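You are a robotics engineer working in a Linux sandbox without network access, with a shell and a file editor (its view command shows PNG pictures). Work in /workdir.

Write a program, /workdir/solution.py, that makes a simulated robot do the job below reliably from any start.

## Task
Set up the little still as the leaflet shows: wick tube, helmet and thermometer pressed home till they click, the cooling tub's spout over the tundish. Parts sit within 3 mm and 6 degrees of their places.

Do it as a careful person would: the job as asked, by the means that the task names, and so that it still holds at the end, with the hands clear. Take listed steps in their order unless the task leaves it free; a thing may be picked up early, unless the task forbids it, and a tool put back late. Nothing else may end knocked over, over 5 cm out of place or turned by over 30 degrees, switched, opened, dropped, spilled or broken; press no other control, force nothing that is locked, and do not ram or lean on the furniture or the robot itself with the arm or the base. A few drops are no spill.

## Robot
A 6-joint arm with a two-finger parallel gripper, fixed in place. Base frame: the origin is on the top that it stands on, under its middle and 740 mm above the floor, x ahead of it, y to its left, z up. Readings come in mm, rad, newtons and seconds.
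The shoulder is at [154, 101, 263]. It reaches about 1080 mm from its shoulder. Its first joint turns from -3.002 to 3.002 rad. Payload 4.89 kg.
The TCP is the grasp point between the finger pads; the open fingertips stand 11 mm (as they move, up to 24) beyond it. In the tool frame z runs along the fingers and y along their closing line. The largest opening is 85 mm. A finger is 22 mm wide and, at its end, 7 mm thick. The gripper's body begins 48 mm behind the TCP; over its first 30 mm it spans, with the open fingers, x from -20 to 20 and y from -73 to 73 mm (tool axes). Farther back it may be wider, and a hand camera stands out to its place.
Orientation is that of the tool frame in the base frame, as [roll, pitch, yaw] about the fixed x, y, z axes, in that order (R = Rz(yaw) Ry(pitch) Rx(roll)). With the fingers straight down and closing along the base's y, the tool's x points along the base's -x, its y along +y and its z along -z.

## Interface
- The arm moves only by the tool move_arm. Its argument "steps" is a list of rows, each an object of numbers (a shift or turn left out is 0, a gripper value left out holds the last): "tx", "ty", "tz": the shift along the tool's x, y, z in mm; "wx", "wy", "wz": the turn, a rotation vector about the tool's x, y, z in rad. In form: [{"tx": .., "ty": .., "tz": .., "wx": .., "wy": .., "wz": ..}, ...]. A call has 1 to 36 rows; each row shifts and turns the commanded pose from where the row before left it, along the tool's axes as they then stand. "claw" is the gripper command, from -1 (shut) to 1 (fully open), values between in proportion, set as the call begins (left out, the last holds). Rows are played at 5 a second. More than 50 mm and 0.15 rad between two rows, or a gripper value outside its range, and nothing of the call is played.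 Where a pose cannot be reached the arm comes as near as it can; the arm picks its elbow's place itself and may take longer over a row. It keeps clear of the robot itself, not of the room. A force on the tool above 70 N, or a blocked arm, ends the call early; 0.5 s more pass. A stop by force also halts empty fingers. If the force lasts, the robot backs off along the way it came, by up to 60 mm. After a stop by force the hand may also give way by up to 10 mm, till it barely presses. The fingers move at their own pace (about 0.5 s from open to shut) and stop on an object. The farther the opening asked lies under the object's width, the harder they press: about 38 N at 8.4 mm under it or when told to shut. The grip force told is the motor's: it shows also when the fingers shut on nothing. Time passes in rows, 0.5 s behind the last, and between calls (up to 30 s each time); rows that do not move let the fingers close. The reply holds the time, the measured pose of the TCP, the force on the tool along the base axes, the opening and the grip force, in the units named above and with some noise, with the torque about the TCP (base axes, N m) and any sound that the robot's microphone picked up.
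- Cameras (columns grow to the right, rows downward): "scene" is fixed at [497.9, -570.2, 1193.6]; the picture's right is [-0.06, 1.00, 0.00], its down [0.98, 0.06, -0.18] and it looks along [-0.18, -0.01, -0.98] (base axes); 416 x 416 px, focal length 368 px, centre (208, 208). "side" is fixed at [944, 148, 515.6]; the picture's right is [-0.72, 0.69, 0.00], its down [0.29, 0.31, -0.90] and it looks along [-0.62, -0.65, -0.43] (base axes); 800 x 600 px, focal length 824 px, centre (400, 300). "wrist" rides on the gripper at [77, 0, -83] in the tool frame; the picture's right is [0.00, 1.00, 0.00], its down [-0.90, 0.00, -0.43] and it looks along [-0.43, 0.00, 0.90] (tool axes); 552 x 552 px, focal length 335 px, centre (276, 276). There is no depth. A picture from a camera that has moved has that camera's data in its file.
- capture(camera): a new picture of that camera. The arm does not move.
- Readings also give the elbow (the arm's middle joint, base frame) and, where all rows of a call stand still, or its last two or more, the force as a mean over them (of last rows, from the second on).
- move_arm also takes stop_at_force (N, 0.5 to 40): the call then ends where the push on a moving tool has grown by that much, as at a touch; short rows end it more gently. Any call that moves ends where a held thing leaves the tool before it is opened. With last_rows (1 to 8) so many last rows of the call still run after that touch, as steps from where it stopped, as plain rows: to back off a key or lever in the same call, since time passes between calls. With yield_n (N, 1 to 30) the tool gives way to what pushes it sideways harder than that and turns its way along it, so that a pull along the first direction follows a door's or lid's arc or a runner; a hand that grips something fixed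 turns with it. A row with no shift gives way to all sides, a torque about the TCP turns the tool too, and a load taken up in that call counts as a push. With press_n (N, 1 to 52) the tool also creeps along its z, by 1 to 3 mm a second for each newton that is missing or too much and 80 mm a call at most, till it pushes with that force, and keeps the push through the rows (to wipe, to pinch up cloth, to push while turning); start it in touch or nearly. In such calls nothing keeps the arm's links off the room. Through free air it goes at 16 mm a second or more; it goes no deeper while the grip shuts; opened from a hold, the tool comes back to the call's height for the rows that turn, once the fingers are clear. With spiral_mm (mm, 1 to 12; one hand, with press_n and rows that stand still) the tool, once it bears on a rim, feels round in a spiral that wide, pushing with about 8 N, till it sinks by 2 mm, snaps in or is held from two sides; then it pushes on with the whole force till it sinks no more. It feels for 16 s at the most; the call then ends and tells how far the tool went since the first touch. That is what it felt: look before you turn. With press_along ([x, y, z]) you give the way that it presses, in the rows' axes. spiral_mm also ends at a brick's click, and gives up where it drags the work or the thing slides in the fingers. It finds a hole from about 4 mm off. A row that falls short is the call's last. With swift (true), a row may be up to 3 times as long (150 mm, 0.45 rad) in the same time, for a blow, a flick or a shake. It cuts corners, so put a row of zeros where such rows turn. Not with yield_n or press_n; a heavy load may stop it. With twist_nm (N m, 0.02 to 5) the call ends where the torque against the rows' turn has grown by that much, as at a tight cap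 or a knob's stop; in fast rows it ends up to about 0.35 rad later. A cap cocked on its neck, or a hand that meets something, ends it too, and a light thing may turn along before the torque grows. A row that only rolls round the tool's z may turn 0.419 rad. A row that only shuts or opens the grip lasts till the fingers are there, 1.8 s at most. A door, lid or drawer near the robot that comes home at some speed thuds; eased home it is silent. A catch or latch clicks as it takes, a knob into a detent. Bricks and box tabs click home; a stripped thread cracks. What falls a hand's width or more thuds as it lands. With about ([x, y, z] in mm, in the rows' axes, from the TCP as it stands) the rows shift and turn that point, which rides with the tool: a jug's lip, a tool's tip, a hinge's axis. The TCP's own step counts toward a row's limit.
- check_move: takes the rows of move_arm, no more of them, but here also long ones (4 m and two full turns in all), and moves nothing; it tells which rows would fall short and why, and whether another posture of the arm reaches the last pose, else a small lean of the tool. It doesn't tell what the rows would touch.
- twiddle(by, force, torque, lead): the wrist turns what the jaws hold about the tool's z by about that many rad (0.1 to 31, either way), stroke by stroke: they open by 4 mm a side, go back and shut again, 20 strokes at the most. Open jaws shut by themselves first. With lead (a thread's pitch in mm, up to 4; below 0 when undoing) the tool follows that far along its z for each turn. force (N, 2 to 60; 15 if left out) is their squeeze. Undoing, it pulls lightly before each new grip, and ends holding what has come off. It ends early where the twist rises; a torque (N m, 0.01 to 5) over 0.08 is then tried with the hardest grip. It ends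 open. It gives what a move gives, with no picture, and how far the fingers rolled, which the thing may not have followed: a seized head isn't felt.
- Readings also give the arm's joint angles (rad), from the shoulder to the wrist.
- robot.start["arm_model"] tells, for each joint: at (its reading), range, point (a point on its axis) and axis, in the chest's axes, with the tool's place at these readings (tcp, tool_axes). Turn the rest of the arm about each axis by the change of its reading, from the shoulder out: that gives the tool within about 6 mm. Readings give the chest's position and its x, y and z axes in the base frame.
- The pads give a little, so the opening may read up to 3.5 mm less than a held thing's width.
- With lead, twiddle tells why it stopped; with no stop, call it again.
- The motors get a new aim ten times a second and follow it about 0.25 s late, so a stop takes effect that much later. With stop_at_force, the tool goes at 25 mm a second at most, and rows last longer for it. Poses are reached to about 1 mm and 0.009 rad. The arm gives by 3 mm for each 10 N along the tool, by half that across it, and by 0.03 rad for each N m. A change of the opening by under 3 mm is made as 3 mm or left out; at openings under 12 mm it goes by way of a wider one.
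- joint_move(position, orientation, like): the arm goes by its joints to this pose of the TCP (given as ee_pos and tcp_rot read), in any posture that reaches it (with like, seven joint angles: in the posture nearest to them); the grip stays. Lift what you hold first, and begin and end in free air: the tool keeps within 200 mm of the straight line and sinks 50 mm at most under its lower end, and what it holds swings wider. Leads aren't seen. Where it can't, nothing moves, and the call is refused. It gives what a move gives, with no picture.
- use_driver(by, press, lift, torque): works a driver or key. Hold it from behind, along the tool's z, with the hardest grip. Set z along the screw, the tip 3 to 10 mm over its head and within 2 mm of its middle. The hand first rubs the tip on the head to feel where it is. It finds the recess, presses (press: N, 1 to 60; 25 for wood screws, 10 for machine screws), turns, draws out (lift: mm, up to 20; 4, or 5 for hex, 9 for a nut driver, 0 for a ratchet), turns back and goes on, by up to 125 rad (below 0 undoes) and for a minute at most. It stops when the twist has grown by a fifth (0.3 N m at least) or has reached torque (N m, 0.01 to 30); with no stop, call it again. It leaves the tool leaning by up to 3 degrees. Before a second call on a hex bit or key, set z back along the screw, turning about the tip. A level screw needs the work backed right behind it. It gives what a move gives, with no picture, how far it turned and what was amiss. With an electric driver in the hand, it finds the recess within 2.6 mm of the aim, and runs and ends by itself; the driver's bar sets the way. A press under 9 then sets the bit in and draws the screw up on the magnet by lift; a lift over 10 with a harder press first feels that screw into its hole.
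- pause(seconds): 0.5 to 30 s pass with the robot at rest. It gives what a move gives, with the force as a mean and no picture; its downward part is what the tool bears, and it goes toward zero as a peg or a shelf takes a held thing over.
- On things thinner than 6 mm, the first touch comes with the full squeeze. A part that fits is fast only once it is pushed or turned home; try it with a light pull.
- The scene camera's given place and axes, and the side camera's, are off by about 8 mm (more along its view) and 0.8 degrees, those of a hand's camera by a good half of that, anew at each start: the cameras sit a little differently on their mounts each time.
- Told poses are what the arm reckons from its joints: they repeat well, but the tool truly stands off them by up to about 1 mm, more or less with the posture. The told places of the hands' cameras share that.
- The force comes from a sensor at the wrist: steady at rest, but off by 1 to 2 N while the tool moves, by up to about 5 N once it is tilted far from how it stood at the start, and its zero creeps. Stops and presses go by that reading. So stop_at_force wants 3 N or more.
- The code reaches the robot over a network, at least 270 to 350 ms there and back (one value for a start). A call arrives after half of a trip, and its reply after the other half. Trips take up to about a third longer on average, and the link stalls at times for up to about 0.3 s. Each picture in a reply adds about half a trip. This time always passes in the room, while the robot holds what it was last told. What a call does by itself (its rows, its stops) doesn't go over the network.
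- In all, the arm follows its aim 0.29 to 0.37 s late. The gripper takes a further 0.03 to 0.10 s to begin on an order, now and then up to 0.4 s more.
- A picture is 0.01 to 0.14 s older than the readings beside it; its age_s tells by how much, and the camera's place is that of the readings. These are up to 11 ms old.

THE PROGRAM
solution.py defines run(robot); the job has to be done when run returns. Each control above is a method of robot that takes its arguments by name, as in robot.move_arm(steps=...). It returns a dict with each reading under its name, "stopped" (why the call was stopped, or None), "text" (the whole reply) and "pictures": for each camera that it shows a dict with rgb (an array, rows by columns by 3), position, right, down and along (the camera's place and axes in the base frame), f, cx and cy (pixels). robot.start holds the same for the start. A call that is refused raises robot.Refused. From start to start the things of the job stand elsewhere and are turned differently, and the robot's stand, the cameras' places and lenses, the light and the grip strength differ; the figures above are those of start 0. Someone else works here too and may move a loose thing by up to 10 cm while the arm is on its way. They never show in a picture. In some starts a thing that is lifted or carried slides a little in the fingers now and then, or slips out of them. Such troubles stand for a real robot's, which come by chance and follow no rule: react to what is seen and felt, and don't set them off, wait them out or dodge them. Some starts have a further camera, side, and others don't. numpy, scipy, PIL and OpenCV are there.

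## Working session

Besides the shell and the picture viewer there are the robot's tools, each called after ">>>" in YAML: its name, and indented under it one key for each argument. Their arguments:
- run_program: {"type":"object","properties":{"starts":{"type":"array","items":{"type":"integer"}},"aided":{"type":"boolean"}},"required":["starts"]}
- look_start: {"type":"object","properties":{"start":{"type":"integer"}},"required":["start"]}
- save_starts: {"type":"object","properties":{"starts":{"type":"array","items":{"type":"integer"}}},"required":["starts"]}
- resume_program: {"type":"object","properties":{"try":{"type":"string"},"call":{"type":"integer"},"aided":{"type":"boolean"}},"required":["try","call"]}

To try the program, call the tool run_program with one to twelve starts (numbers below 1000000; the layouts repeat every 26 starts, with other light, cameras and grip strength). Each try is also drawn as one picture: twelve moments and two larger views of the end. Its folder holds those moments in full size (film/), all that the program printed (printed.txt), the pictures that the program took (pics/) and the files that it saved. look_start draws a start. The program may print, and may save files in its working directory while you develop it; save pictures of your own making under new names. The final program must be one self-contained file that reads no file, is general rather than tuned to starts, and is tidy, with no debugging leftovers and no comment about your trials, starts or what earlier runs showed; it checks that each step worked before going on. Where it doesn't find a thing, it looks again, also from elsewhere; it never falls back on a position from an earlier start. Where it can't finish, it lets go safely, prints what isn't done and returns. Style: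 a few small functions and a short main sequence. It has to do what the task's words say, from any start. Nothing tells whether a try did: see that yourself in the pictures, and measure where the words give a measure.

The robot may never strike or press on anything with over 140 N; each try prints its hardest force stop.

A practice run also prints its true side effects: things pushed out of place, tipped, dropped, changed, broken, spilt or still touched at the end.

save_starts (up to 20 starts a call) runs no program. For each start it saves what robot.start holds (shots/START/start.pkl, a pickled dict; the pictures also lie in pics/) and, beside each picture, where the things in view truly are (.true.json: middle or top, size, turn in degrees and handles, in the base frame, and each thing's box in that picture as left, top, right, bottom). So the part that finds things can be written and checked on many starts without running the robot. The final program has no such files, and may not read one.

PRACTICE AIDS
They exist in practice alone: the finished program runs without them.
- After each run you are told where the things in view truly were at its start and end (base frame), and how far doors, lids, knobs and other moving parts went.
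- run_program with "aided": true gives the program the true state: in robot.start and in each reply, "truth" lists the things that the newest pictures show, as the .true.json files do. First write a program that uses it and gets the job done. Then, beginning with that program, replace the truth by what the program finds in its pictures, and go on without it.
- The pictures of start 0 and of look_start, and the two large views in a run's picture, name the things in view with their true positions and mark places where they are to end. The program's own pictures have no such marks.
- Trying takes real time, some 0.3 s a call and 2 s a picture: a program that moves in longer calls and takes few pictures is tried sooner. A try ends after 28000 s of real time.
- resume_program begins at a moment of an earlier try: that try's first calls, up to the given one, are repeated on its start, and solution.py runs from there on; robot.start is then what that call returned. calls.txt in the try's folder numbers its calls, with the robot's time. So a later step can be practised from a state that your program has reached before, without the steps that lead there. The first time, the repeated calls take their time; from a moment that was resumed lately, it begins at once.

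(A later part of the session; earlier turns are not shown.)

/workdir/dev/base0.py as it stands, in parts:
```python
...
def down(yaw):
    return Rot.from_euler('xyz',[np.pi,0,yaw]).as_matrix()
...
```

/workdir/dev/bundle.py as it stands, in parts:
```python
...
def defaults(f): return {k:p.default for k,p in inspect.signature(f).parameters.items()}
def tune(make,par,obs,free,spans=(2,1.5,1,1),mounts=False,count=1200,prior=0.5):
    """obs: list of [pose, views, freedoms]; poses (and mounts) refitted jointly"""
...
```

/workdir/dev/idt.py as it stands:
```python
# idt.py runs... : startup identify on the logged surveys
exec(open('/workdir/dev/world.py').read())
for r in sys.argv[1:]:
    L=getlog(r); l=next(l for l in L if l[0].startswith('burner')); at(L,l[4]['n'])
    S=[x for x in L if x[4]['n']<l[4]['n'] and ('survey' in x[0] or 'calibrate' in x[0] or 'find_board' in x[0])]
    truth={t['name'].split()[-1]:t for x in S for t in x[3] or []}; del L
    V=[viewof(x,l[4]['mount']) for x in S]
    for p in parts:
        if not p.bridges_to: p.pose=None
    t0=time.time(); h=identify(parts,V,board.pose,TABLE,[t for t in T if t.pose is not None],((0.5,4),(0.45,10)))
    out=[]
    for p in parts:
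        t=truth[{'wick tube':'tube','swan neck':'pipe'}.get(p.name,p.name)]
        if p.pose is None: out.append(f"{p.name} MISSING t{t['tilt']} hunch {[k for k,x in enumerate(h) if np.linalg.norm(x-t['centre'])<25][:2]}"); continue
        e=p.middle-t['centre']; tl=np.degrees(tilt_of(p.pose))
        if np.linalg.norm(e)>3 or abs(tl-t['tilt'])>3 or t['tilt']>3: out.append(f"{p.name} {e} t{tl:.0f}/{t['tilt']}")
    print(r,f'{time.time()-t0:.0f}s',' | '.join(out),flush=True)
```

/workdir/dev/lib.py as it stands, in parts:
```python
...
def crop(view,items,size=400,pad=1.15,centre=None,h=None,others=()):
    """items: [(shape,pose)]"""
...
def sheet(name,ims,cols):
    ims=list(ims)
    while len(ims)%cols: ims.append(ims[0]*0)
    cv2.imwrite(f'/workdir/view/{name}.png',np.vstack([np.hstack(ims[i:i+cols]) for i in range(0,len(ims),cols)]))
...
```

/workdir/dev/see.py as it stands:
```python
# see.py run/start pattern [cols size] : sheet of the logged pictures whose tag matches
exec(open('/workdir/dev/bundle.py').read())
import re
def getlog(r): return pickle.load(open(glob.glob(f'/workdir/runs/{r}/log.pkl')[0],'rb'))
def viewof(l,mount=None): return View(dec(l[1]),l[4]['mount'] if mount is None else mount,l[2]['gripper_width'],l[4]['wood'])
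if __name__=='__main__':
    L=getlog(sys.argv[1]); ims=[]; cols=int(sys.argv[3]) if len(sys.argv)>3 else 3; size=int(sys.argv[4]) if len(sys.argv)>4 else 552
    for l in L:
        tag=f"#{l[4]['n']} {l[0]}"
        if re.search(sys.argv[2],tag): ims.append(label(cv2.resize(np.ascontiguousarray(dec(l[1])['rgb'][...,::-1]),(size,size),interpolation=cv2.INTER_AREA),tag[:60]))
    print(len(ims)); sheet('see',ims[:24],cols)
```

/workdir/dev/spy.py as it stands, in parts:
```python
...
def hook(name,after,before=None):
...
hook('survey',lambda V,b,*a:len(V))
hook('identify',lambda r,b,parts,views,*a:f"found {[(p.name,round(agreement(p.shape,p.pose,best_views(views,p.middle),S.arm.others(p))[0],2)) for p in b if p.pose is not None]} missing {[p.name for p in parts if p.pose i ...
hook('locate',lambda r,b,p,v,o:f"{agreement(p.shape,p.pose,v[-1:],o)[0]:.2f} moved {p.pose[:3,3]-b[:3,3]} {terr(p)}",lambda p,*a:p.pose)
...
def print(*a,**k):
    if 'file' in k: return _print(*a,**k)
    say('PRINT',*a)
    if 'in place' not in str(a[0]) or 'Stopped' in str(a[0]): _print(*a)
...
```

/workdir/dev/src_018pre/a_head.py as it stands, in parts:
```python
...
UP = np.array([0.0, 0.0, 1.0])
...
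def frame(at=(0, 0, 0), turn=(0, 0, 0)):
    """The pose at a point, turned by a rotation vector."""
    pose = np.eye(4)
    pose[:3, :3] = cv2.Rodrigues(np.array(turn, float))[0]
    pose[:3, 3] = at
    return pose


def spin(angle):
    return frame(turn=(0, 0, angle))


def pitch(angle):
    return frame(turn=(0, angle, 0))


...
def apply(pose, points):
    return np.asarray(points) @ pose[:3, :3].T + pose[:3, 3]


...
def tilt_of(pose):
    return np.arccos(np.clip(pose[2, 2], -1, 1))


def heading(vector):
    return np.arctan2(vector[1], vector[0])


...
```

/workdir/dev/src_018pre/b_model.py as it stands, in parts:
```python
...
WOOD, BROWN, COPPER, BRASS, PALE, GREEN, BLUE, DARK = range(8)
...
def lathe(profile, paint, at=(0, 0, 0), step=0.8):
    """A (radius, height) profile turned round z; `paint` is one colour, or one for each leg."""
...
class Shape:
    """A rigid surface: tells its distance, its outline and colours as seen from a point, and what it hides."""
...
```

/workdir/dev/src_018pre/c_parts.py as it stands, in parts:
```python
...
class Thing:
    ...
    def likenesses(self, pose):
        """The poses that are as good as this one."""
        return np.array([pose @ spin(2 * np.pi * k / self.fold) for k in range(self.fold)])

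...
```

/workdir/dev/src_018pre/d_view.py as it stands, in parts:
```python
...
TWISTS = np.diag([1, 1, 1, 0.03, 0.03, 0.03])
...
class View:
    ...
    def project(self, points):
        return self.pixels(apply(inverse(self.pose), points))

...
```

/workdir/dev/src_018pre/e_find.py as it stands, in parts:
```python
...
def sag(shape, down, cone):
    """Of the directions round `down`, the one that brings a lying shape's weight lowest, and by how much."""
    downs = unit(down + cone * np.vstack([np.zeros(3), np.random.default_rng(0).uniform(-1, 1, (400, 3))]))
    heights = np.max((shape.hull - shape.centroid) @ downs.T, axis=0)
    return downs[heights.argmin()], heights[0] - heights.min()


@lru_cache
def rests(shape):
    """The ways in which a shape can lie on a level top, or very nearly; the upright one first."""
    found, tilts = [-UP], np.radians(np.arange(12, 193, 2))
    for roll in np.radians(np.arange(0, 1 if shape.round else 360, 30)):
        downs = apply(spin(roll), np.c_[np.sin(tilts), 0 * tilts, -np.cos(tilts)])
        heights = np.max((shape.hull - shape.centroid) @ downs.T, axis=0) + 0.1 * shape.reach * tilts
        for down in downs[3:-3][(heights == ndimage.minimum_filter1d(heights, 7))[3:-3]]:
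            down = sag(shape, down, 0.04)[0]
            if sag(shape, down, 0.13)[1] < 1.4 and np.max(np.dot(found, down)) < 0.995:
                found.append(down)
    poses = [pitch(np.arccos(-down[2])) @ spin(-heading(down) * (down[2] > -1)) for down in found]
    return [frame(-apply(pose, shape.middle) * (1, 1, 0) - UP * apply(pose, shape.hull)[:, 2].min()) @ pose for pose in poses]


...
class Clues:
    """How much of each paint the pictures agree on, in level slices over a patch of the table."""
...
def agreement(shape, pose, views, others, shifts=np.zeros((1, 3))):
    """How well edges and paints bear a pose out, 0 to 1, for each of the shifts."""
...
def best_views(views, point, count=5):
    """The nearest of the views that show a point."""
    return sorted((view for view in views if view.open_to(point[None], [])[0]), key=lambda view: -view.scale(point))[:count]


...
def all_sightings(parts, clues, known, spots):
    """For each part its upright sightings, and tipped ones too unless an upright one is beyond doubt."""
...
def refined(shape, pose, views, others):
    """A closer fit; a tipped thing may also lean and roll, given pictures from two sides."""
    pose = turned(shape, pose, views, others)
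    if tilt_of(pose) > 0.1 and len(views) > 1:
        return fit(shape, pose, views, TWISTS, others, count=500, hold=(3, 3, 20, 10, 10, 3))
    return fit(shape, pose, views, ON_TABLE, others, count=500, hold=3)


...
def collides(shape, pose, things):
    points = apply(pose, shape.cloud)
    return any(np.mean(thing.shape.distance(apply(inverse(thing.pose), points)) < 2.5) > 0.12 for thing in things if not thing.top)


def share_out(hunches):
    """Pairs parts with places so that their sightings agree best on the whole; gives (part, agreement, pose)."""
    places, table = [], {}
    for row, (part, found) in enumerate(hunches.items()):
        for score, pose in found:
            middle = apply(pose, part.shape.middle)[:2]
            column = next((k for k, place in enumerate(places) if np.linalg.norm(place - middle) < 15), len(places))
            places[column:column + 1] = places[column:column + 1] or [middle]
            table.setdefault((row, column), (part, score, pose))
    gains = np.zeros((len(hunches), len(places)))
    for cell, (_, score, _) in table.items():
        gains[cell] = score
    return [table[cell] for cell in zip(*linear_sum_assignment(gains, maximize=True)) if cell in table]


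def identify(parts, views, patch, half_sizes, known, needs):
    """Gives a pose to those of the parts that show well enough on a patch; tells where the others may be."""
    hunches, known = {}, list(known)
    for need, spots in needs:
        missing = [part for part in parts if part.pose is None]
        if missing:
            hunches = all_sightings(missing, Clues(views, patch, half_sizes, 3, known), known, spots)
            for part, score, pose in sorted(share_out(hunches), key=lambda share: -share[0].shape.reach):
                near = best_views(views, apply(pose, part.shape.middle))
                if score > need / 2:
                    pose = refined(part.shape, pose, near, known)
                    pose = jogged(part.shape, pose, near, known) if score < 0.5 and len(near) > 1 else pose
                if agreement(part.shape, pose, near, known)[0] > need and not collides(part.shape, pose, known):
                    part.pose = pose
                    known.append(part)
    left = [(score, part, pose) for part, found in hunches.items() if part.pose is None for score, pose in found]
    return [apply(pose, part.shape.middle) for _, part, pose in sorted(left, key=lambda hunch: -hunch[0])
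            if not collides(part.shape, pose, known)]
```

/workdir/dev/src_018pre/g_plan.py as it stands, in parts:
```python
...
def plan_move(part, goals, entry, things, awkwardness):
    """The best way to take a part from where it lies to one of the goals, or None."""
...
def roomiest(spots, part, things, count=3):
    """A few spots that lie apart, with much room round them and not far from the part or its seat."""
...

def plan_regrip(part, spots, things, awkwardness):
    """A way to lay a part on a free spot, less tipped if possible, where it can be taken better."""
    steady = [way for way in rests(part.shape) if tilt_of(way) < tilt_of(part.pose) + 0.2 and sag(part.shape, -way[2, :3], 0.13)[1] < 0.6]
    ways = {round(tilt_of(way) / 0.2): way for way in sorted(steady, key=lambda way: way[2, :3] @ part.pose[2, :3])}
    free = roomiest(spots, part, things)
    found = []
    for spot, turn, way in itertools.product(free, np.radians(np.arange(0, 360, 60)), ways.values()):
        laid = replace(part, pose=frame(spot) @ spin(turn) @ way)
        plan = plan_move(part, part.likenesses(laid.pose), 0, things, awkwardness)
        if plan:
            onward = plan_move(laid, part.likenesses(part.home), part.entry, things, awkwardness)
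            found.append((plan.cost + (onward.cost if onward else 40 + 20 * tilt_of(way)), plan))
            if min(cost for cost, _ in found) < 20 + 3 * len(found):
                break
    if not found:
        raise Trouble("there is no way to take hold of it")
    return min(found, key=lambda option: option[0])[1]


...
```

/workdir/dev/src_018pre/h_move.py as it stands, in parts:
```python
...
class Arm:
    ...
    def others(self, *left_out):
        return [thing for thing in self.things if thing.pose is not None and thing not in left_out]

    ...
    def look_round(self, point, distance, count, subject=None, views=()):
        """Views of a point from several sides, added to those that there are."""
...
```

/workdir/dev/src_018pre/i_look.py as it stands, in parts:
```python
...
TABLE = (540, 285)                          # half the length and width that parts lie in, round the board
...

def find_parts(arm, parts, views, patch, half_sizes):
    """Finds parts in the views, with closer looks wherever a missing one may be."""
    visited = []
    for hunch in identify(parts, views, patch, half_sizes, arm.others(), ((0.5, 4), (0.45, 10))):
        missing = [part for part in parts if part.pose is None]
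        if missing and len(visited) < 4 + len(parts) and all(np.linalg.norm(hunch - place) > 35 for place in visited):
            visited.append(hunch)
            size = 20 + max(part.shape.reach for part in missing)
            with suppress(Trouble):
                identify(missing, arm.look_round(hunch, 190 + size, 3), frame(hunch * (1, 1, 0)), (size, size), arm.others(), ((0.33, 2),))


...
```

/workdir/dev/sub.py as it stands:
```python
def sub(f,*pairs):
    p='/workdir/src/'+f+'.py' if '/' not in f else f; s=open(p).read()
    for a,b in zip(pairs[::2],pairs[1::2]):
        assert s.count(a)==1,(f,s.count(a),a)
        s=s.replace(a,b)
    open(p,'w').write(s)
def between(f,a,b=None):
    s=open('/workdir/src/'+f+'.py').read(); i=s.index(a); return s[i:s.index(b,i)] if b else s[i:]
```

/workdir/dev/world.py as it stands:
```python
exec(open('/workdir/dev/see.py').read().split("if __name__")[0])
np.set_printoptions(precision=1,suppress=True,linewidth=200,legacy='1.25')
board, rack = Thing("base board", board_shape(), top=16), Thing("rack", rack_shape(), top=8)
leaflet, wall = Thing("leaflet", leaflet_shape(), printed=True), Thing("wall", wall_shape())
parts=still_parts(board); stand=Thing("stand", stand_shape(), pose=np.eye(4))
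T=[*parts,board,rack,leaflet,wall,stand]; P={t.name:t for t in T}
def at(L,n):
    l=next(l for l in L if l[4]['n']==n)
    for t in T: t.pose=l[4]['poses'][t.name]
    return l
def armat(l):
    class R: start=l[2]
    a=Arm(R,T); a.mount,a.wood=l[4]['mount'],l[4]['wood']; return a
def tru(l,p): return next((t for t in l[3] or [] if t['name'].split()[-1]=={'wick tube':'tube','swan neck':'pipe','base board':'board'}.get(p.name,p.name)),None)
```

```bash
cd /workdir && export OMP_NUM_THREADS=1 OPENBLAS_NUM_THREADS=1; head -30 runs/017_start23/trace.txt | cut -c1-330; cat > /tmp/t3.py <<'E'
exec(open('/workdir/dev/world.py').read())
r='017_start23'
L=getlog(r); l=next(l for l in L if l[0].startswith('burner')); at(L,l[4]['n'])
S=[x for x in L if x[4]['n']<l[4]['n'] and ('survey' in x[0] or 'calibrate' in x[0] or 'find_board' in x[0])]
truth={t['name'].split()[-1]:t for x in S for t in x[3] or []}; del L
V=[viewof(x,l[4]['mount']) for x in S]
old={p:p.pose for p in parts}
for p in parts:
    if not p.bridges_to: p.pose=None
_so=share_out
def share_out(h):
    r=_so(h)
    for p in h:
        if p.name in('tundish','thermometer','worm'): print(p.name,truth[p.name]['centre'],[(round(s,2),apply(q,p.shape.middle).round(),round(np.degrees(tilt_of(q)))) for s,q in h[p][:6]])
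    print([(p.name,round(s,2)) for p,s,_ in r]); return r
_j=jogged
def jogged(sh,po,v,o,*a):
    r=_j(sh,po,v,o,*a); print('jog',apply(po,sh.middle),round(agreement(sh,po,v,o)[0],2),round(agreement(sh,r,v,o)[0],2)); return r
h=identify(parts,V,board.pose,TABLE,[t for t in T if t.pose is not None],((0.5,4),(0.45,10)))
ims=[]
for n in('tundish','thermometer'):
    p=P[n]
    for v in best_views(V,np.array(truth[n]['centre'],float),3): ims.append(crop(v,[],300,centre=v.project(np.array(truth[n]['centre'],float)),h=35))
sheet('see',ims,3)
E
python /tmp/t3.py
```

```text
#2   find_board 0.44 [ 304.3 -461.8]
#4   combed 0.40
#14   calibrate_on 0.66
#34   survey 10
#34   identify found [('burner', 0.65), ('wick tube', 0.62), ('trivet', 0.59), ('boiler', 0.72), ('sieve', 0.73), ('helmet', 0.75), ('flask', 0.66), ('tundish', 0.56), ('tub', 0.66), ('thermometer', 0.53)] missing ['worm'] 38s
#40   identify found [('worm', 0.52)] missing []
#40      burner err [-0.  -0.3 -0.5] tilt 0.0/0
#40      wick tube err [-0.9 -1.5 -0.5] tilt 0.0/0
#40      trivet err [ 0.8 -1.6  0. ] tilt 0.0/0 yaw 0.4
#40      boiler err [ 0.4 -0.8  0. ] tilt 0.0/0
#40      sieve err [ 0.2 -0.3 -0.5] tilt 0.0/0
#40      helmet err [0.7 0.1 0. ] tilt 0.0/0
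#40      flask err [-0.3 -0.3  0. ] tilt 0.0/0
#40      tundish err [ 0.3 -0.8 -0.4] tilt 0.0/0
#40      tub err [ 0.5 -0.6 -0. ] tilt 0.0/0 yaw 0.5
#40      worm err [ 0.1 -0.5  0. ] tilt 0.0/0
#40      swan neck err [ 0.3 -2.1 -0.7] tilt 0.0/0 yaw 0.1
#40      thermometer err [ 0.1 -0.7 -0.3] tilt 179.5/180
#40   find_everything mount [-1.2 -3.3  8.5] board [ 302.5 -458.3] leaflet [  15.6 -737.3] [16.0, -735.0, 133.0] rack [227.3  71.3   0. ] 55s
#40 == burner 148.1
#40   plan_move cost 4.5 w 44 lift 14 lean 0/0 at [ 441.  -754.3   30.8]
#43   locate 0.65 moved [-0.3 -0.6  0. ] err [-0.3 -1.  -0.5] tilt 0.0/0
#49   locate 0.47 moved [ 0.1 -0.1  0. ] err [-0.2 -1.  -0.5] tilt 0.0/0
#55   locate 0.44 moved [ 0.3 -0.2  0. ] err [ 0.1 -0.2 -0.5] tilt 0.0/0
#56   take width 43.6 F [ 0.  -0.4 -0.6]
#59   check_hold 0.49 d [-0.  -0.1 -0. ] [-0.1 -0.3 -0. ] err [ 0.1 -1.   0.3] tilt 0.6/0
#59   sighted base board [-0.5  0.5] + [-0.2 -0. ]
#64   lower True [-0.2 -0.1  0.1] F [-0.2 -0.9  0.6]
#66   press clicked False sank [ 0.  -0.3 -0.1] calls 2 F [-0.3  0.7  9.4]
#73   misfit 0.14 score 0.64 d [-0.2 -0.4  0. ] err [ 1.  -1.3 -0.5] tilt 0.3/0
tundish [284.0, -96.0, 24.0] [(0.56, array([284., -97.,  24.]), 0), (0.38, array([ 447., -750.,   16.]), 180), (0.34, array([ 443., -753.,   16.]), 180), (0.32, array([ 457., -748.,   10.]), 62), (0.31, array([ 456., -751.,   10.]), 62), (0.29, array([ 447., -738.,   10.]), 62)]
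worm [136.0, -344.0, 42.0] [(0.41, array([ 136., -346.,   42.]), 0), (0.39, array([ 136., -345.,   42.]), 0), (0.34, array([ 136., -345.,   42.]), 0), (0.29, array([ 514., -555.,   42.]), 0), (0.29, array([ 512., -555.,   42.]), 0), (0.27, array([ 513., -554.,   42.]), 0)]
thermometer [181.0, -397.0, 12.0] [(0.54, array([ 452., -748.,    9.]), 48), (0.53, array([ 445., -749.,   12.]), 0), (0.52, array([ 450., -745.,    9.]), 48), (0.49, array([ 449., -743.,    9.]), 48), (0.48, array([ 454., -752.,    9.]), 48), (0.47, array([286., -96.,  20.]), 0)]
[('burner', 0.65), ('wick tube', 0.63), ('trivet', 0.59), ('boiler', 0.72), ('sieve', 0.73), ('helmet', 0.75), ('flask', 0.69), ('tundish', 0.32), ('tub', 0.67), ('worm', 0.41), ('thermometer', 0.47)]
jog [ 136.2 -345.9   42. ] 0.41 0.41
jog [ 456.4 -747.8   10. ] 0.34 0.34
jog [286.1 -96.1  20. ] 0.47 0.78
tundish [284.0, -96.0, 24.0] [(0.32, array([ 180., -396.,   16.]), 180), (0.23, array([ 501., -352.,   16.]), 0), (0.22, array([537., -47.,  10.]), 62), (0.21, array([537., -41.,  10.]), 62), (0.17, array([537.,  76.,  10.]), 62), (0.16, array([536., -29.,  10.]), 62)]
worm [136.0, -344.0, 42.0] [(0.41, array([ 136., -346.,   42.]), 0), (0.39, array([ 136., -345.,   42.]), 0), (0.34, array([ 136., -345.,   42.]), 0), (0.14, array([120.,  66.,  42.]), 0), (0.13, array([116.,  77.,  42.]), 0), (0.11, array([ 115., -165.,   42.]), 0)]
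[('tundish', 0.32), ('worm', 0.41)]
jog [ 136.2 -345.9   42. ] 0.41 0.41
jog [ 179.9 -396.5   15.6] 0.36 0.36
```

View /workdir/view/see.png

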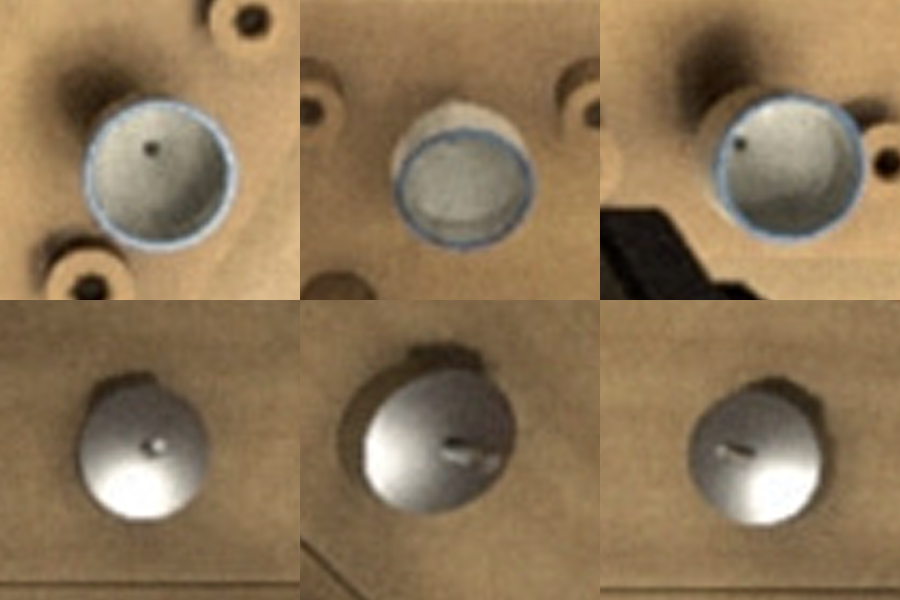

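```bash
cd /workdir && export OMP_NUM_THREADS=1 OPENBLAS_NUM_THREADS=1; python - <<'E'
exec(open('dev/sub.py').read())
sub('e_find',"        gains[cell] = score\n","        gains[cell] = max(score, 0) ** 4\n",
between('e_find','def identify'),'''def identify(parts, views, patch, half_sizes, known, need, spots, close=False):
    """Gives a pose to those missing parts that show well enough on a patch; tells where the others may be."""
    missing = [part for part in parts if part.pose is None]
    hunches = missing and all_sightings(missing, Clues(views, patch, half_sizes, 3, known), known, spots)
    for part, score, pose in sorted(share_out(hunches or {}), key=lambda share: -share[0].shape.reach):
        near, enough = best_views(views, apply(pose, part.shape.middle)), need * (0.75 if close and not part.shape.round else 1)
        if score > enough / 2:
            pose = refined(part.shape, pose, near, known)
            pose = jogged(part.shape, pose, near, known) if close and score < 0.5 else pose
            if agreement(part.shape, pose, near, known)[0] > enough and not collides(part.shape, pose, known):
                part.pose, known = pose, known + [part]
    left = [(score, part, pose) for part in missing if part.pose is None for score, pose in hunches[part]]
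    return [apply(pose, part.shape.middle) for _, part, pose in sorted(left, key=lambda hunch: -hunch[0])
            if not collides(part.shape, pose, known)]
''')
sub('e_find','''    hunches = missing and all_sightings(missing, Clues(views, patch, half_sizes, 3, known), known, spots)
    for part, score, pose in sorted(share_out(hunches or {}),''','''    if not missing:
        return []
    hunches = all_sightings(missing, Clues(views, patch, half_sizes, 3, known), known, spots)
    for part, score, pose in sorted(share_out(hunches),''')
sub('i_look','''    for hunch in identify(parts, views, patch, half_sizes, arm.others(), ((0.5, 4), (0.45, 10))):''','''    identify(parts, views, patch, half_sizes, arm.others(), 0.5, 4)
    for hunch in identify(parts, views, patch, half_sizes, arm.others(), 0.45, 10):''',
'''                identify(missing, arm.look_round(hunch, 190 + size, 3), frame(hunch * (1, 1, 0)), (size, size), arm.others(), ((0.33, 2),))''',
'''                near = arm.look_round(hunch, 190 + size, 3)
                identify(missing, near, frame(hunch * (1, 1, 0)), (size, size), arm.others(), 0.44, 2, close=True)''')
sub('/workdir/dev/idt.py',"h=identify(parts,V,board.pose,TABLE,[t for t in T if t.pose is not None],((0.5,4),(0.45,10)))","identify(parts,V,board.pose,TABLE,[t for t in T if t.pose is not None],0.5,4); h=identify(parts,V,board.pose,TABLE,[t for t in T if t.pose is not None],0.45,10)")
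sub('/workdir/dev/spy.py',"hook('identify',lambda r,b,parts,views,*a:f\"found","hook('identify',lambda r,b,parts,views,*a:None if not b else f\"found")
E
(timeout 560 python dev/idt.py 017_start8 017_start29 017_start4 017_start45 015_start10 015_start32 > /tmp/p1.txt 2>&1 &) ; timeout 560 python dev/idt.py 017_start23 017_start40 017_start48 015_start23 014_start41 015_start8 > /tmp/p2.txt 2>&1; sleep 25; cat /tmp/p1.txt /tmp/p2.txt
```

```text
017_start8 47s wick tube MISSING t0 hunch [0, 3] | tundish [ 0.4 -1.  -0.3] t61/60 | worm MISSING t90 hunch [1, 2] | thermometer [-0.1 -0.8 -0. ] t48/47
017_start29 36s worm MISSING t30 hunch [0, 1]
017_start4 30s worm MISSING t90 hunch [0, 1] | thermometer [-0.4 -1.4  0.5] t50/48
017_start45 31s worm MISSING t0 hunch [0, 1]
015_start10 36s wick tube MISSING t90 hunch [3, 5] | worm MISSING t0 hunch [0, 1]
015_start32 36s worm MISSING t0 hunch [0, 1]
017_start23 41s worm MISSING t0 hunch [0, 1] | thermometer [ 0.1 -0.7 -0.3] t179/180
017_start40 19s worm [-0.3 -0.4  0.5] t90/90
017_start48 37s worm [1.9 0.6 0.6] t90/90
015_start23 30s worm MISSING t0 hunch [0, 1] | thermometer [ 0.5 -0.8 -0.4] t179/180
014_start41 41s 
015_start8 45s wick tube MISSING t0 hunch [0] | tundish [ 0.4 -1.  -0.3] t61/60 | worm MISSING t90 hunch [1, 2] | thermometer [-0.2 -0.9  0. ] t48/47
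```

```bash
cd /workdir && export OMP_NUM_THREADS=1 OPENBLAS_NUM_THREADS=1; cat > dev/idc.py <<'E'
# idc.py runs... : close-look identify on logged views: the truly missing ones, then each other part alone (false positives)
exec(open('/workdir/dev/world.py').read())
for r in sys.argv[1:]:
    L=getlog(r); G=[x for x in L if 'find_parts' in x[0] and 'survey' not in x[0]]
    for k in range(0,len(G)-2,3):
        g=G[k:k+3]; l=at(L,g[0][4]['n']); V=[viewof(x) for x in g]
        truth={t['name'].split()[-1]:t for x in L if x[4]['n']<=g[-1][4]['n'] for t in x[3] or []}
        A=sum(np.eye(3)-np.outer(v.pose[:3,2],v.pose[:3,2]) for v in V); spot=np.linalg.solve(A,sum((np.eye(3)-np.outer(v.pose[:3,2],v.pose[:3,2]))@v.pose[:3,3] for v in V))
        def rep(p):
            t=truth[{'wick tube':'tube','swan neck':'pipe'}.get(p.name,p.name)]; d=np.linalg.norm(spot-t['centre'])
            if p.pose is None: return f"{p.name} missed t{t['tilt']}" if d<40 else ''
            return f"{p.name} {agreement(p.shape,p.pose,V,[q for q in T if q.pose is not None and q is not p])[0]:.2f} {(p.middle-t['centre']).round()} t{np.degrees(tilt_of(p.pose)):.0f}/{t['tilt']}"
        miss=[p for p in parts if p.pose is None]; t0=time.time()
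        if not miss: continue
        size=20+max(p.shape.reach for p in miss)
        identify(miss,V,frame(spot*(1,1,0)),(size,size),[t for t in T if t.pose is not None],0.44,2,close=True)
        out=[rep(p) for p in miss]; dt=time.time()-t0
        if k<3:
          for p in parts:
            if p not in miss and np.linalg.norm((p.middle-spot)[:2])>100:
                keep,p.pose=p.pose,None; size=20+p.shape.reach
                identify([p],V,frame(spot*(1,1,0)),(size,size),[t for t in T if t.pose is not None],0.44,2,close=True)
                if p.pose is not None: out.append('FALSE '+rep(p))
                p.pose=keep
        print(r,g[0][4]['n'],f'{dt:.0f}s',' | '.join(o for o in out if o),flush=True)
E
(timeout 570 python dev/idc.py 017_start8 > /tmp/p1.txt 2>&1 &) ; timeout 570 python dev/idc.py 017_start29 017_start4 017_start45 015_start10 017_start23 017_start40 > /tmp/p2.txt 2>&1; cat /tmp/p1.txt /tmp/p2.txt
```

```text
017_start8 38 2s wick tube 0.72 [ 0. -0. -0.] t0/0
017_start8 44 7s worm 0.54 [-0.  0.  1.] t90/90
017_start8 498 3s swan neck 0.73 [-1. -1. -0.] t90/90
017_start8 504 3s swan neck 0.78 [-1. -1.  0.] t90/90
017_start8 510 6s 
017_start8 526 3s swan neck 0.71 [-1. -1. -0.] t90/90
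017_start8 533 2s swan neck 0.77 [-1. -1.  0.] t90/90
017_start8 539 3s swan neck 0.70 [-1. -1.  0.] t89/90
017_start29 37 6s worm 0.49 [ 1. -1.  1.] t30/30 | FALSE swan neck 0.75 [ 1. -2. -1.] t0/0
017_start29 445 6s worm 0.45 [ 0. -1.  0.] t30/30
017_start4 37 6s worm 0.51 [-1. -1.  1.] t90/90
017_start4 43 2s 
017_start4 49 7s worm 0.56 [-1. -1.  0.] t90/90
017_start4 55 2s 
017_start4 61 6s worm 0.55 [-1. -1.  1.] t90/90
017_start45 35 6s worm 0.46 [-1. -0. -0.] t0/0 | FALSE tub 0.60 [-2. -0. -0.] t0/0
015_start10 39 6s worm 0.48 [0. 1. 1.] t1/0
015_start10 45 5s wick tube missed t90
017_start23 36 1s worm 0.51 [ 0. -0.  0.] t0/0
017_start23 508 4s thermometer 0.54 [ 0. -1.  0.] t91/90
017_start40 37 7s worm 0.56 [ 0. -0.  0.] t90/90
017_start40 44 2s 
017_start40 50 2s 
017_start40 56 7s worm 0.56 [-0. -0.  1.] t90/90
017_start40 62 3s 
017_start40 68 2s 
017_start40 75 3s 
017_start40 83 0s 
017_start40 92 1s 
017_start40 98 2s 
017_start40 105 2s 
017_start40 112 1s 
017_start40 572 6s worm 0.55 [ 1. -0.  1.] t90/90
017_start40 580 1s 
017_start40 587 2s 
017_start40 594 6s worm 0.51 [ 0. -0.  1.] t90/90
017_start40 601 2s 
017_start40 626 2s 
017_start40 633 2s 
017_start40 640 2s 
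017_start40 671 6s worm 0.57 [-0. -0. -0.] t90/90
```

```bash
cd /workdir && export OMP_NUM_THREADS=1 OPENBLAS_NUM_THREADS=1; grep identify runs/015_start10/trace.txt | cut -c1-250 | head -5; cat > /tmp/t4.py <<'E'
exec(open('/workdir/dev/world.py').read())
L=getlog('015_start10'); G=[x for x in L if 'find_parts' in x[0] and 45<=x[4]['n']<=60][:3]
at(L,G[0][4]['n']); V=[viewof(x) for x in G]; p=P['wick tube']; t=tru(G[0],p); print(t)
spot=np.array(t['centre'],float); known=[t for t in T if t.pose is not None]
h=all_sightings([p],Clues(V,frame(spot*(1,1,0)),(32,32),3,known),known,2)[p]
for s,q in h[:6]:
    r=refined(p.shape,q,V,known); j=jogged(p.shape,r,V,known)
    print(round(s,2),apply(q,p.shape.middle)-spot,np.degrees(tilt_of(q)).round(),agreement(p.shape,r,V,known)[0].round(2),agreement(p.shape,j,V,known)[0].round(2),np.degrees(tilt_of(j)).round(),collides(p.shape,j,known))
sheet('see',[crop(v,[],300,centre=v.project(spot),h=30) for v in V]+[crop(v,[(p.shape,h[0][1])],300,centre=v.project(spot),h=30) for v in V],3)
E
python /tmp/t4.py
```

```text
#35   identify found [('burner', 0.68), ('trivet', 0.56), ('boiler', 0.72), ('sieve', 0.61), ('helmet', 0.7), ('flask', 0.79), ('tundish', 0.57), ('tub', 0.62), ('thermometer', 0.82)] missing ['wick tube', 'worm'] 42s
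#43   identify found [('worm', 0.46)] missing ['wick tube']
#49   identify found [('wick tube', 0.36)] missing []
{'name': 'brass wick tube', 'centre': [284.0, -186.0, 8.0], 'size': [16.0, 16.0, 19.0], 'yaw': -88.0, 'tilt': 90, 'foot_top_z': [-2.0, 18.0]}
0.31 [-0.9  0.2 -0. ] 90.0 0.36 0.36 90.0 False
0.2 [-2.7 -2.5 -0. ] 90.0 0.22 0.22 90.0 False
0.2 [-2.   0.5  1.5] 0.0 0.2 0.2 0.0 False
0.18 [-0.8  0.4  1.5] 180.0 0.21 0.21 180.0 False
0.16 [-2.3  0.3  1. ] 141.0 0.19 0.19 141.0 False
0.16 [-1.5  1.   1. ] 141.0 0.18 0.18 141.0 False
```

View /workdir/view/see.png

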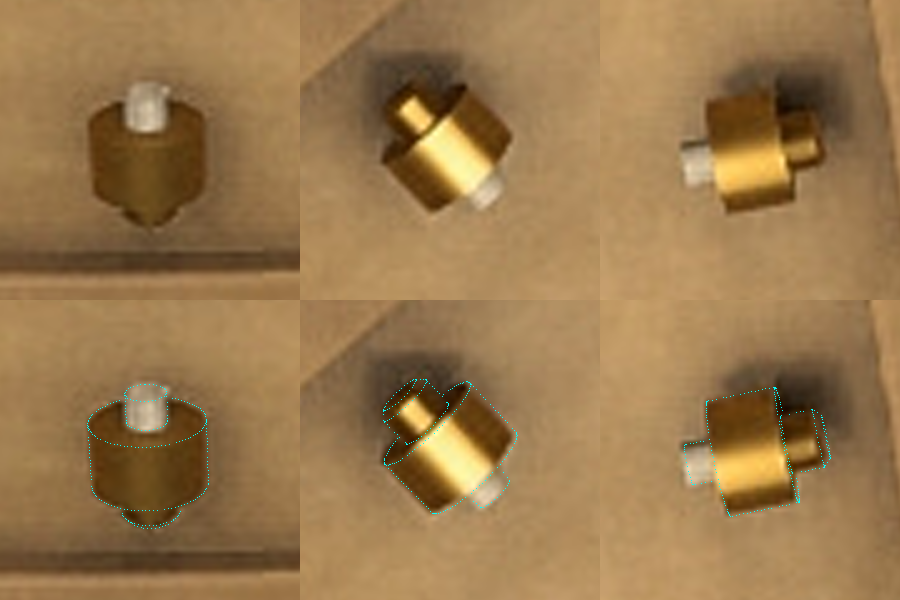

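```bash
cd /workdir && export OMP_NUM_THREADS=1 OPENBLAS_NUM_THREADS=1; python - <<'E'
exec(open('dev/sub.py').read())
sub('e_find',"need, spots, close=False):","need, spots):",
between('e_find','        near, enough =','    left = '),'''        if score > need / 2:
            near = best_views(views, apply(pose, part.shape.middle))
            plain = refined(part.shape, pose, near, known)
            pose = jogged(part.shape, plain, near, known) if score < 0.5 and len(near) > 1 else plain
            score = max(agreement(part.shape, plain, near, known)[0], agreement(part.shape, pose, near, known)[0] - 0.09)
            if score > need and not collides(part.shape, pose, known):
                part.pose, known = pose, known + [part]
''')
sub('i_look',"0.44, 2, close=True)","0.33, 2)")
s=open('dev/idc.py').read().replace('0.44,2,close=True','0.33,2'); open('dev/idc.py','w').write(s)
E
sed -n 30,60p dev/bundle.py; cat > /tmp/t5.py <<'E'
exec(open('/workdir/dev/world.py').read())
p=P['wick tube']; obs=[]
L=getlog('015_start10'); G=[x for x in L if ('find_parts' in x[0] and 45<=x[4]['n']<=50) or (x[0].startswith('wick') and 'study' in x[0])]
print([(x[4]['n'],x[0]) for x in L if x[0].startswith('wick')][:12])
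l=next(x for x in L if x[0].startswith('wick')); at(L,l[4]['n']); V=[viewof(x) for x in G]; obs.append([p.pose,V,TWISTS[[0,1,2,3,4,5]]])
for r in ('017_start8',):
    L=getlog(r); G=[x for x in L if 'find_parts' in x[0]][:3]; l=next(x for x in L if x[0].startswith('burner')); at(L,l[4]['n']); obs.append([p.pose,[viewof(x) for x in G],TWISTS[:3]])
def make(a=0.,c=3.,r=4.,b=5.4,R=8.,w=2.8,t=19.,h=14.8):
    return Shape(lathe([(0,a),(c,a),(r,a+1),(r,b),(R,b),(R,h),(w,h),(w,t),(0,t)],[BRASS]*6+[PALE]*2,step=0.5))
res=tune(make,defaults(make),obs,['a','c','r','b','R','w','t'],spans=(2,1.5,1,1,1,1),count=600)
print(res)
par=res if isinstance(res,dict) else res[0]; sh=make(**par)
for o in obs: print(agreement(sh,o[0],o[1],[])[0],agreement(p.shape,o[0],o[1],[])[0],apply(o[0],sh.hull)[:,2].min())
sheet('see',[crop(v,[(sh,o[0])],300,pad=1.5) for o in obs for v in o[1]],3)
E
python /tmp/t5.py
```

```text
                Js.append(np.array(J).T);Rs.append(r);Ws.append(w/(1+(r/(span/2))**2))
            if not Js: back.append(None); continue
            J=np.vstack(Js);r=np.concatenate(Rs);w=np.concatenate(Ws); res.append(r[w>.2])
            A=(J.T*w)@J; b=(J.T*w)@r; Ai=np.linalg.inv(A[n:,n:]+np.eye(len(A)-n)*.1); K=A[:n,n:]@Ai
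            H+=A[:n,:n]-K@A[n:,:n]; g+=b[:n]-K@b[n:]; back.append((Ai,A[n:,:n],b[n:],about))
        st=-np.linalg.solve(H,g)
        for o,bk in zip(obs,back):
            if bk is None: continue
            e=-bk[0]@(bk[2]+bk[1]@st); k=len(o[2]); o[0]=nudged(o[0],e[:k]@o[2],bk[3])
            if mounts:
                m=o[1][0].mount@frame(e[k:k+3],e[k+3:]/300)
                for v in o[1]: v.mount=m
        for k,d in zip(free,st): par[k]=jit[k]+d
    print({k:round(float(par[k]),2) for k in free},'rms',np.concatenate(res).std().round(3),flush=True)
    return par
def load(s):
    T,L=pickle.load(open(f'/workdir/data/{s}.pkl','rb'))
    T={t['name'].split()[-1]:t for l in [(0,0,0,T)]+L for t in l[3]}
    p=T['pipe']; B=frame([*p['centre'][:2],0])@spin(np.radians(p['yaw']))@frame([-302,-72,0])
    return T,L,B
def board_make(L=273.9,W=153.1,H=17.5,bv=2,bx=-72.5,by=13,bi=22.6,bo=26.9,bh=22.7,sr=45.9,si=3.4,so=7.8,sh=25.8,sc=1.6,px=87.7,py=13,pi=30.1,po=33.3,ph=99.2,pf=92.2,pb=88.5,fx=87.5,fy=-47.6,fi=19.7,fo=23.1,fh=21.1,c=1.3,pc=1.6,col=13,ft=20.6,fth=29.4,sx=125.3,sy=65.3,scr=4.3,sch=18.5):
    return Shape(slab(L,W,H,BROWN,bevel=bv),ring(bi,bo,H-1,bh,BRASS,(bx,by,0),c),ring(fi,fo,H-1,fh,BRASS,(fx,fy,0),c),
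       *[ring(si,so,H-1,sh,BRASS,np.add(a,(bx,by,0)),sc) for a in threefold(sr)],
       *[lathe([(scr,H-1),(scr,sch),(0,sch)],PALE,(i*sx,j*sy,0)) for i in(1,-1) for j in(1,-1)],
       lathe([(ft,H),(col,fth),(col,pb),(po,pb),(po,ph),(pi+pc,ph),(pi,ph-pc),(pi,pf),(0,pf)],[BROWN]*2+[BRASS]*6,(px,py,0)))
def rack_make(L=224,W=102,H=8,cx=90,cy=-30,h1=62,h2=30,r1=8.5,r2=8.5,x0=-2,x1=55,x2=105,x3=174,y=-56,z0=17,z1=13,z2=17,z3=18,o0=7,o1=8.5,o2=8,o3=8,tx=160):
    return Shape(slab(L,W,H,WOOD,frame((cx,cy,0)),bevel=.5),ring(5,r1,H,h1,WOOD),ring(5,r2,H,h2,WOOD,(tx,0,0)),
       *[ring(o-4.5,o,H,z,WOOD,(x,y,0)) for x,z,o in ((x0,z0,o0),(x1,z1,o1),(x2,z2,o2),(x3,z3,o3))])
NAMES='burner wick trivet boiler sieve helmet flask tundish tub worm pipe thermometer'.split()
def tname(n): return 'tube' if n=='wick' else n
def truepose(n,t):
[(80, 'wick tube:look_at<look_round<study'), (82, 'wick tube:look_at<look_round<study'), (85, 'wick tube:take'), (91, 'wick tube:take'), (104, 'wick tube:look_at<look_round<study'), (106, 'wick tube:look_at<look_round<study'), (109, 'wick tube:take'), (115, 'wick tube:take'), (125, 'wick tube:aim<put'), (143, 'wick tube:misfit'), (146, 'wick tube:look_at<look_round<study'), (148, 'wick tube:look_at<look_round<study')]
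{'a': 0.39, 'c': 2.88, 'r': 3.95, 'b': 5.64, 'R': 8.01, 'w': 2.88, 't': 19.37} rms 0.35
{'a': 0.3873848010859688, 'c': 2.88204236538528, 'r': 3.9465496787679055, 'b': 5.636687045028822, 'R': 8.012392708207733, 'w': 2.879563725453678, 't': 19.371704106303817, 'h': 14.8}
0.38977449061850017 0.3949076418824276 -0.19278864756713432
0.7433466383104392 0.7227764179557358 0.4017658959053711
```

View /workdir/view/see.png

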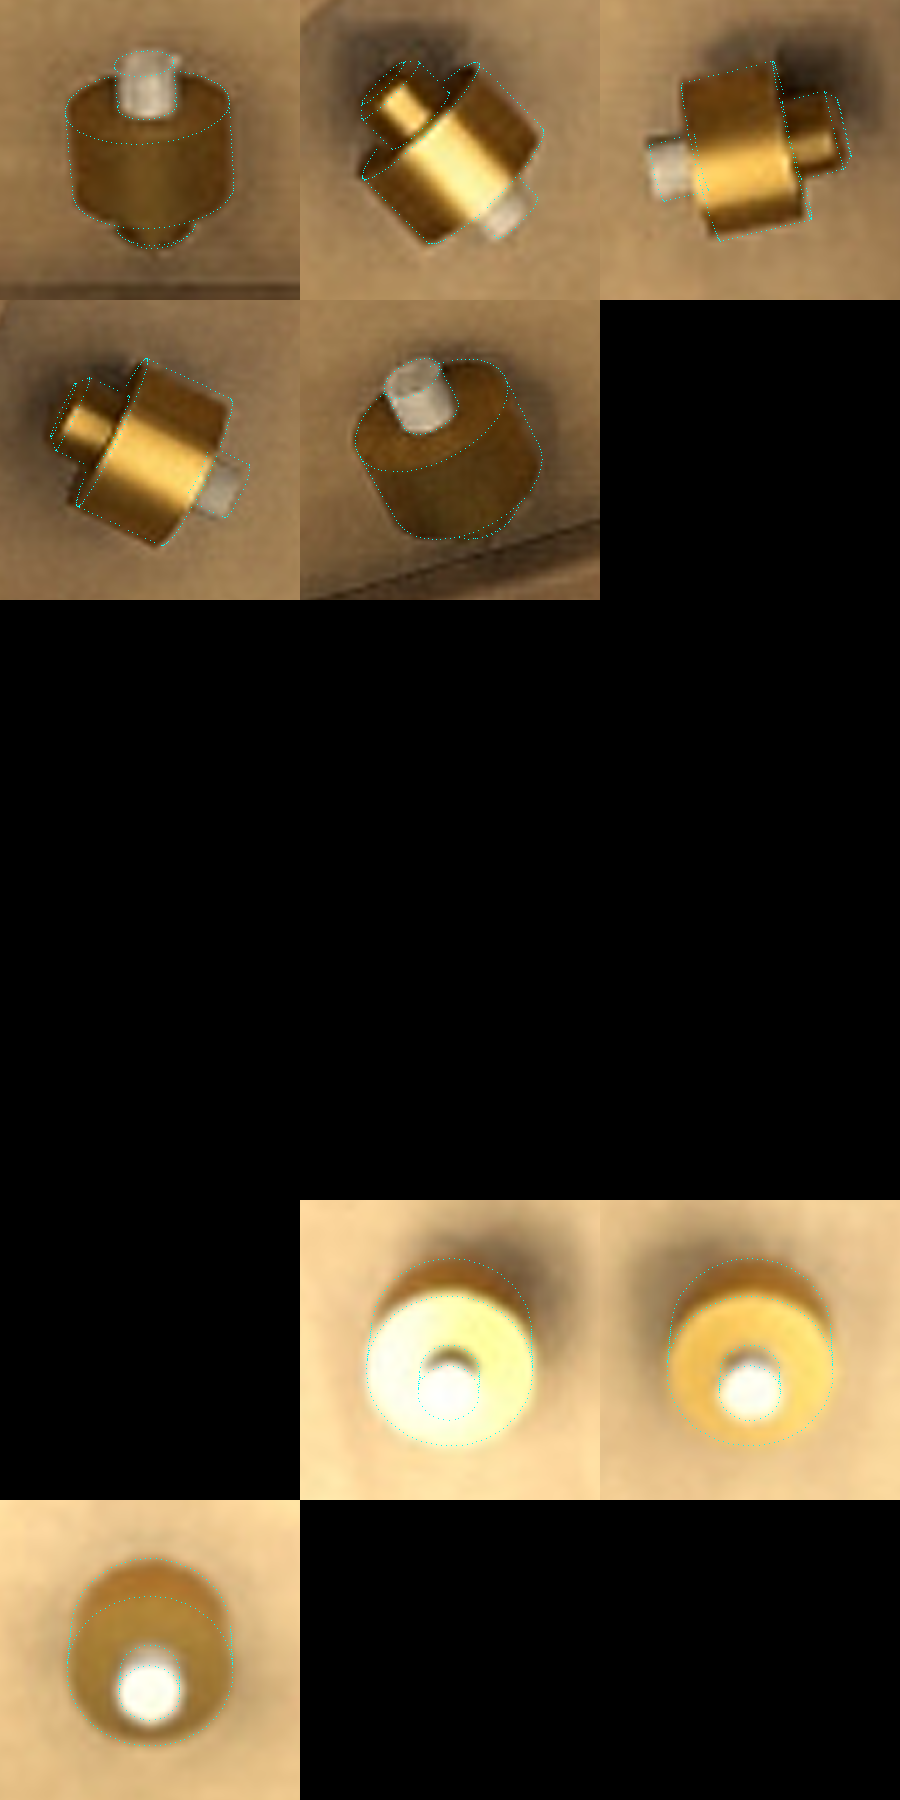

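```bash
cd /workdir && export OMP_NUM_THREADS=1 OPENBLAS_NUM_THREADS=1; python - <<'E'
exec(open('dev/sub.py').read())
sub('i_look',"0.33, 2)","0.3, 2)")
s=open('dev/idc.py').read().replace('0.33,2','0.27,2'); open('dev/idc.py','w').write(s)
sub('e_find','''    poses = [pitch(np.arccos(-down[2])) @ spin(-heading(down) * (down[2] > -1)) for down in found]
    return [frame(-apply(pose, shape.middle) * (1, 1, 0) - UP * apply(pose, shape.hull)[:, 2].min()) @ pose for pose in poses]
''','''    return [grounded(shape, pitch(np.arccos(-down[2])) @ spin(-heading(down) * (down[2] > -1))) for down in found]
''','''@lru_cache
def rests(''','''def grounded(shape, pose):
    """The pose shifted so that the shape touches the xy plane, its middle over the origin."""
    return frame(-apply(pose, shape.middle) * (1, 1, 0) - UP * apply(pose, shape.hull)[:, 2].min()) @ pose


@lru_cache
def rests(''')
sub('g_plan',between('g_plan','def plan_regrip','    if not found:'),'''def ways_to_lie(part):
    """The steady ways that are no more tipped than now; for a part on its head, also on its side to topple from there."""
    steady = [way for way in rests(part.shape) if tilt_of(way) < tilt_of(part.pose) + 0.2 and sag(part.shape, -way[2, :3], 0.13)[1] < 0.6]
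    toppling = [grounded(part.shape, pitch(1.7))] if tilt_of(part.pose) > 2.2 else []
    return {round(tilt_of(way) / 0.3): way for way in toppling + sorted(steady, key=lambda way: way[2, :3] @ part.pose[2, :3])}.values()


def plan_regrip(part, spots, things, awkwardness):
    """A way to lay a part on a free spot, less tipped if possible, where it can be taken better."""
    found = []
    for spot, turn, way in itertools.product(roomiest(spots, part, things), np.radians(np.arange(0, 360, 60)), ways_to_lie(part)):
        laid = replace(part, pose=frame(spot) @ spin(turn) @ way)
        plan = plan_move(part, part.likenesses(laid.pose), 0, things, awkwardness)
        if plan:
            onward = plan_move(laid, part.likenesses(part.home), part.entry, things, awkwardness)
            found.append((plan.cost + (onward.cost if onward else 40 + 20 * tilt_of(way)), plan))
            if min(cost for cost, _ in found) < 20 + 3 * len(found):
                break
''')
E
nohup python dev/plan2.py 017_start40 2 1 tundish trivet sieve boiler helmet wick > /tmp/p1.txt 2>&1 &
nohup python dev/plan2.py 017_start40 2 1 swan tub worm thermo > /tmp/p2.txt 2>&1 &
sleep 570; cat /tmp/p1.txt /tmp/p2.txt
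```

```text
tundis r323 | t62->61 c13 43/43  79+1s | t62 home c6 32/30  4+0s
tundis r529 | t180->97 c16 45/38  16+1s | t97 home c9 37/60  4+1s
swan n r280 | t84 home c21 12/72  28+1s
swan n r207 | t90 home c33 29/92  9+6s
swan n r289 | t155 NONE 74s
swan n r278 | t165 NONE 102s
swan n r362 | t165->97 c13 8/72  73+2s | t97 home c20 48/81  12+2s
tub r513 | t90 home c6 45/45  1+1s
tub r382 | t121->0 c12 46/75  38+1s | t0 home c1 0/0  1+1s
tub r349 | t180->97 c14 60/23  16+1s | t97 home c11 67/30  2+1s
Traceback (most recent call last):
  File "/workdir/dev/plan2.py", line 16, in <module>
    start=p.middle*(1,1,0)
          ^^^^^^^^
  File "/workdir/src/c_parts.py", line 141, in middle
    return apply(self.pose, self.shape.middle)
  File "/workdir/src/a_head.py", line 55, in apply
    return np.asarray(points) @ pose[:3, :3].T + pose[:3, 3]
                                ~~~~^^^^^^^^
TypeError: 'NoneType' object is not subscriptable
```

```bash
cd /workdir && export OMP_NUM_THREADS=1 OPENBLAS_NUM_THREADS=1; nohup python dev/plan2.py 017_start48 2 1 sieve boiler helmet worm thermo wick > /tmp/p2.txt 2>&1 &
sleep 500; cat /tmp/p1.txt /tmp/p2.txt
```

```text
tundis r323 | t62->61 c13 43/43  79+1s | t62 home c6 32/30  4+0s
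tundis r529 | t180->97 c16 45/38  16+1s | t97 home c9 37/60  4+1s
trivet r1028 | t69 NONE 555s
sieve r644 | t120->119 c7 2/2  42+0s | t120->119 c7 2/2  37+0s | t120->119 c7 2/2  36+0s | t120->119 c7 2/2  38+0s
sieve r568 | t180 NONE 8s
boiler r677 | t73 home c5 28/45  0+1s
boiler r768 | t121 NONE 38s
boiler r742 | t180 NONE 7s
helmet r735 | t71 home c7 11/60  5+2s
helmet r749 | t84 home c6 39/45  0+1s
helmet r849 | t105 home c11 30/75  3+2s
helmet r741 | t116 home c15 41/75  10+2s
helmet r854 | t180->104 c6 45/30  11+1s | t105 home c12 47/60  10+1s
worm r443 | t90->90 c4 15/15  63+4s | t90 home c10 45/45  5+0s
worm r465 | t180->97 c9 45/38  9+10s | t97 home c11 52/45  7+1s
thermo r779 | t48 home c5 18/30  3+0s
thermo r601 | t90 home c24 21/105  28+3s
```

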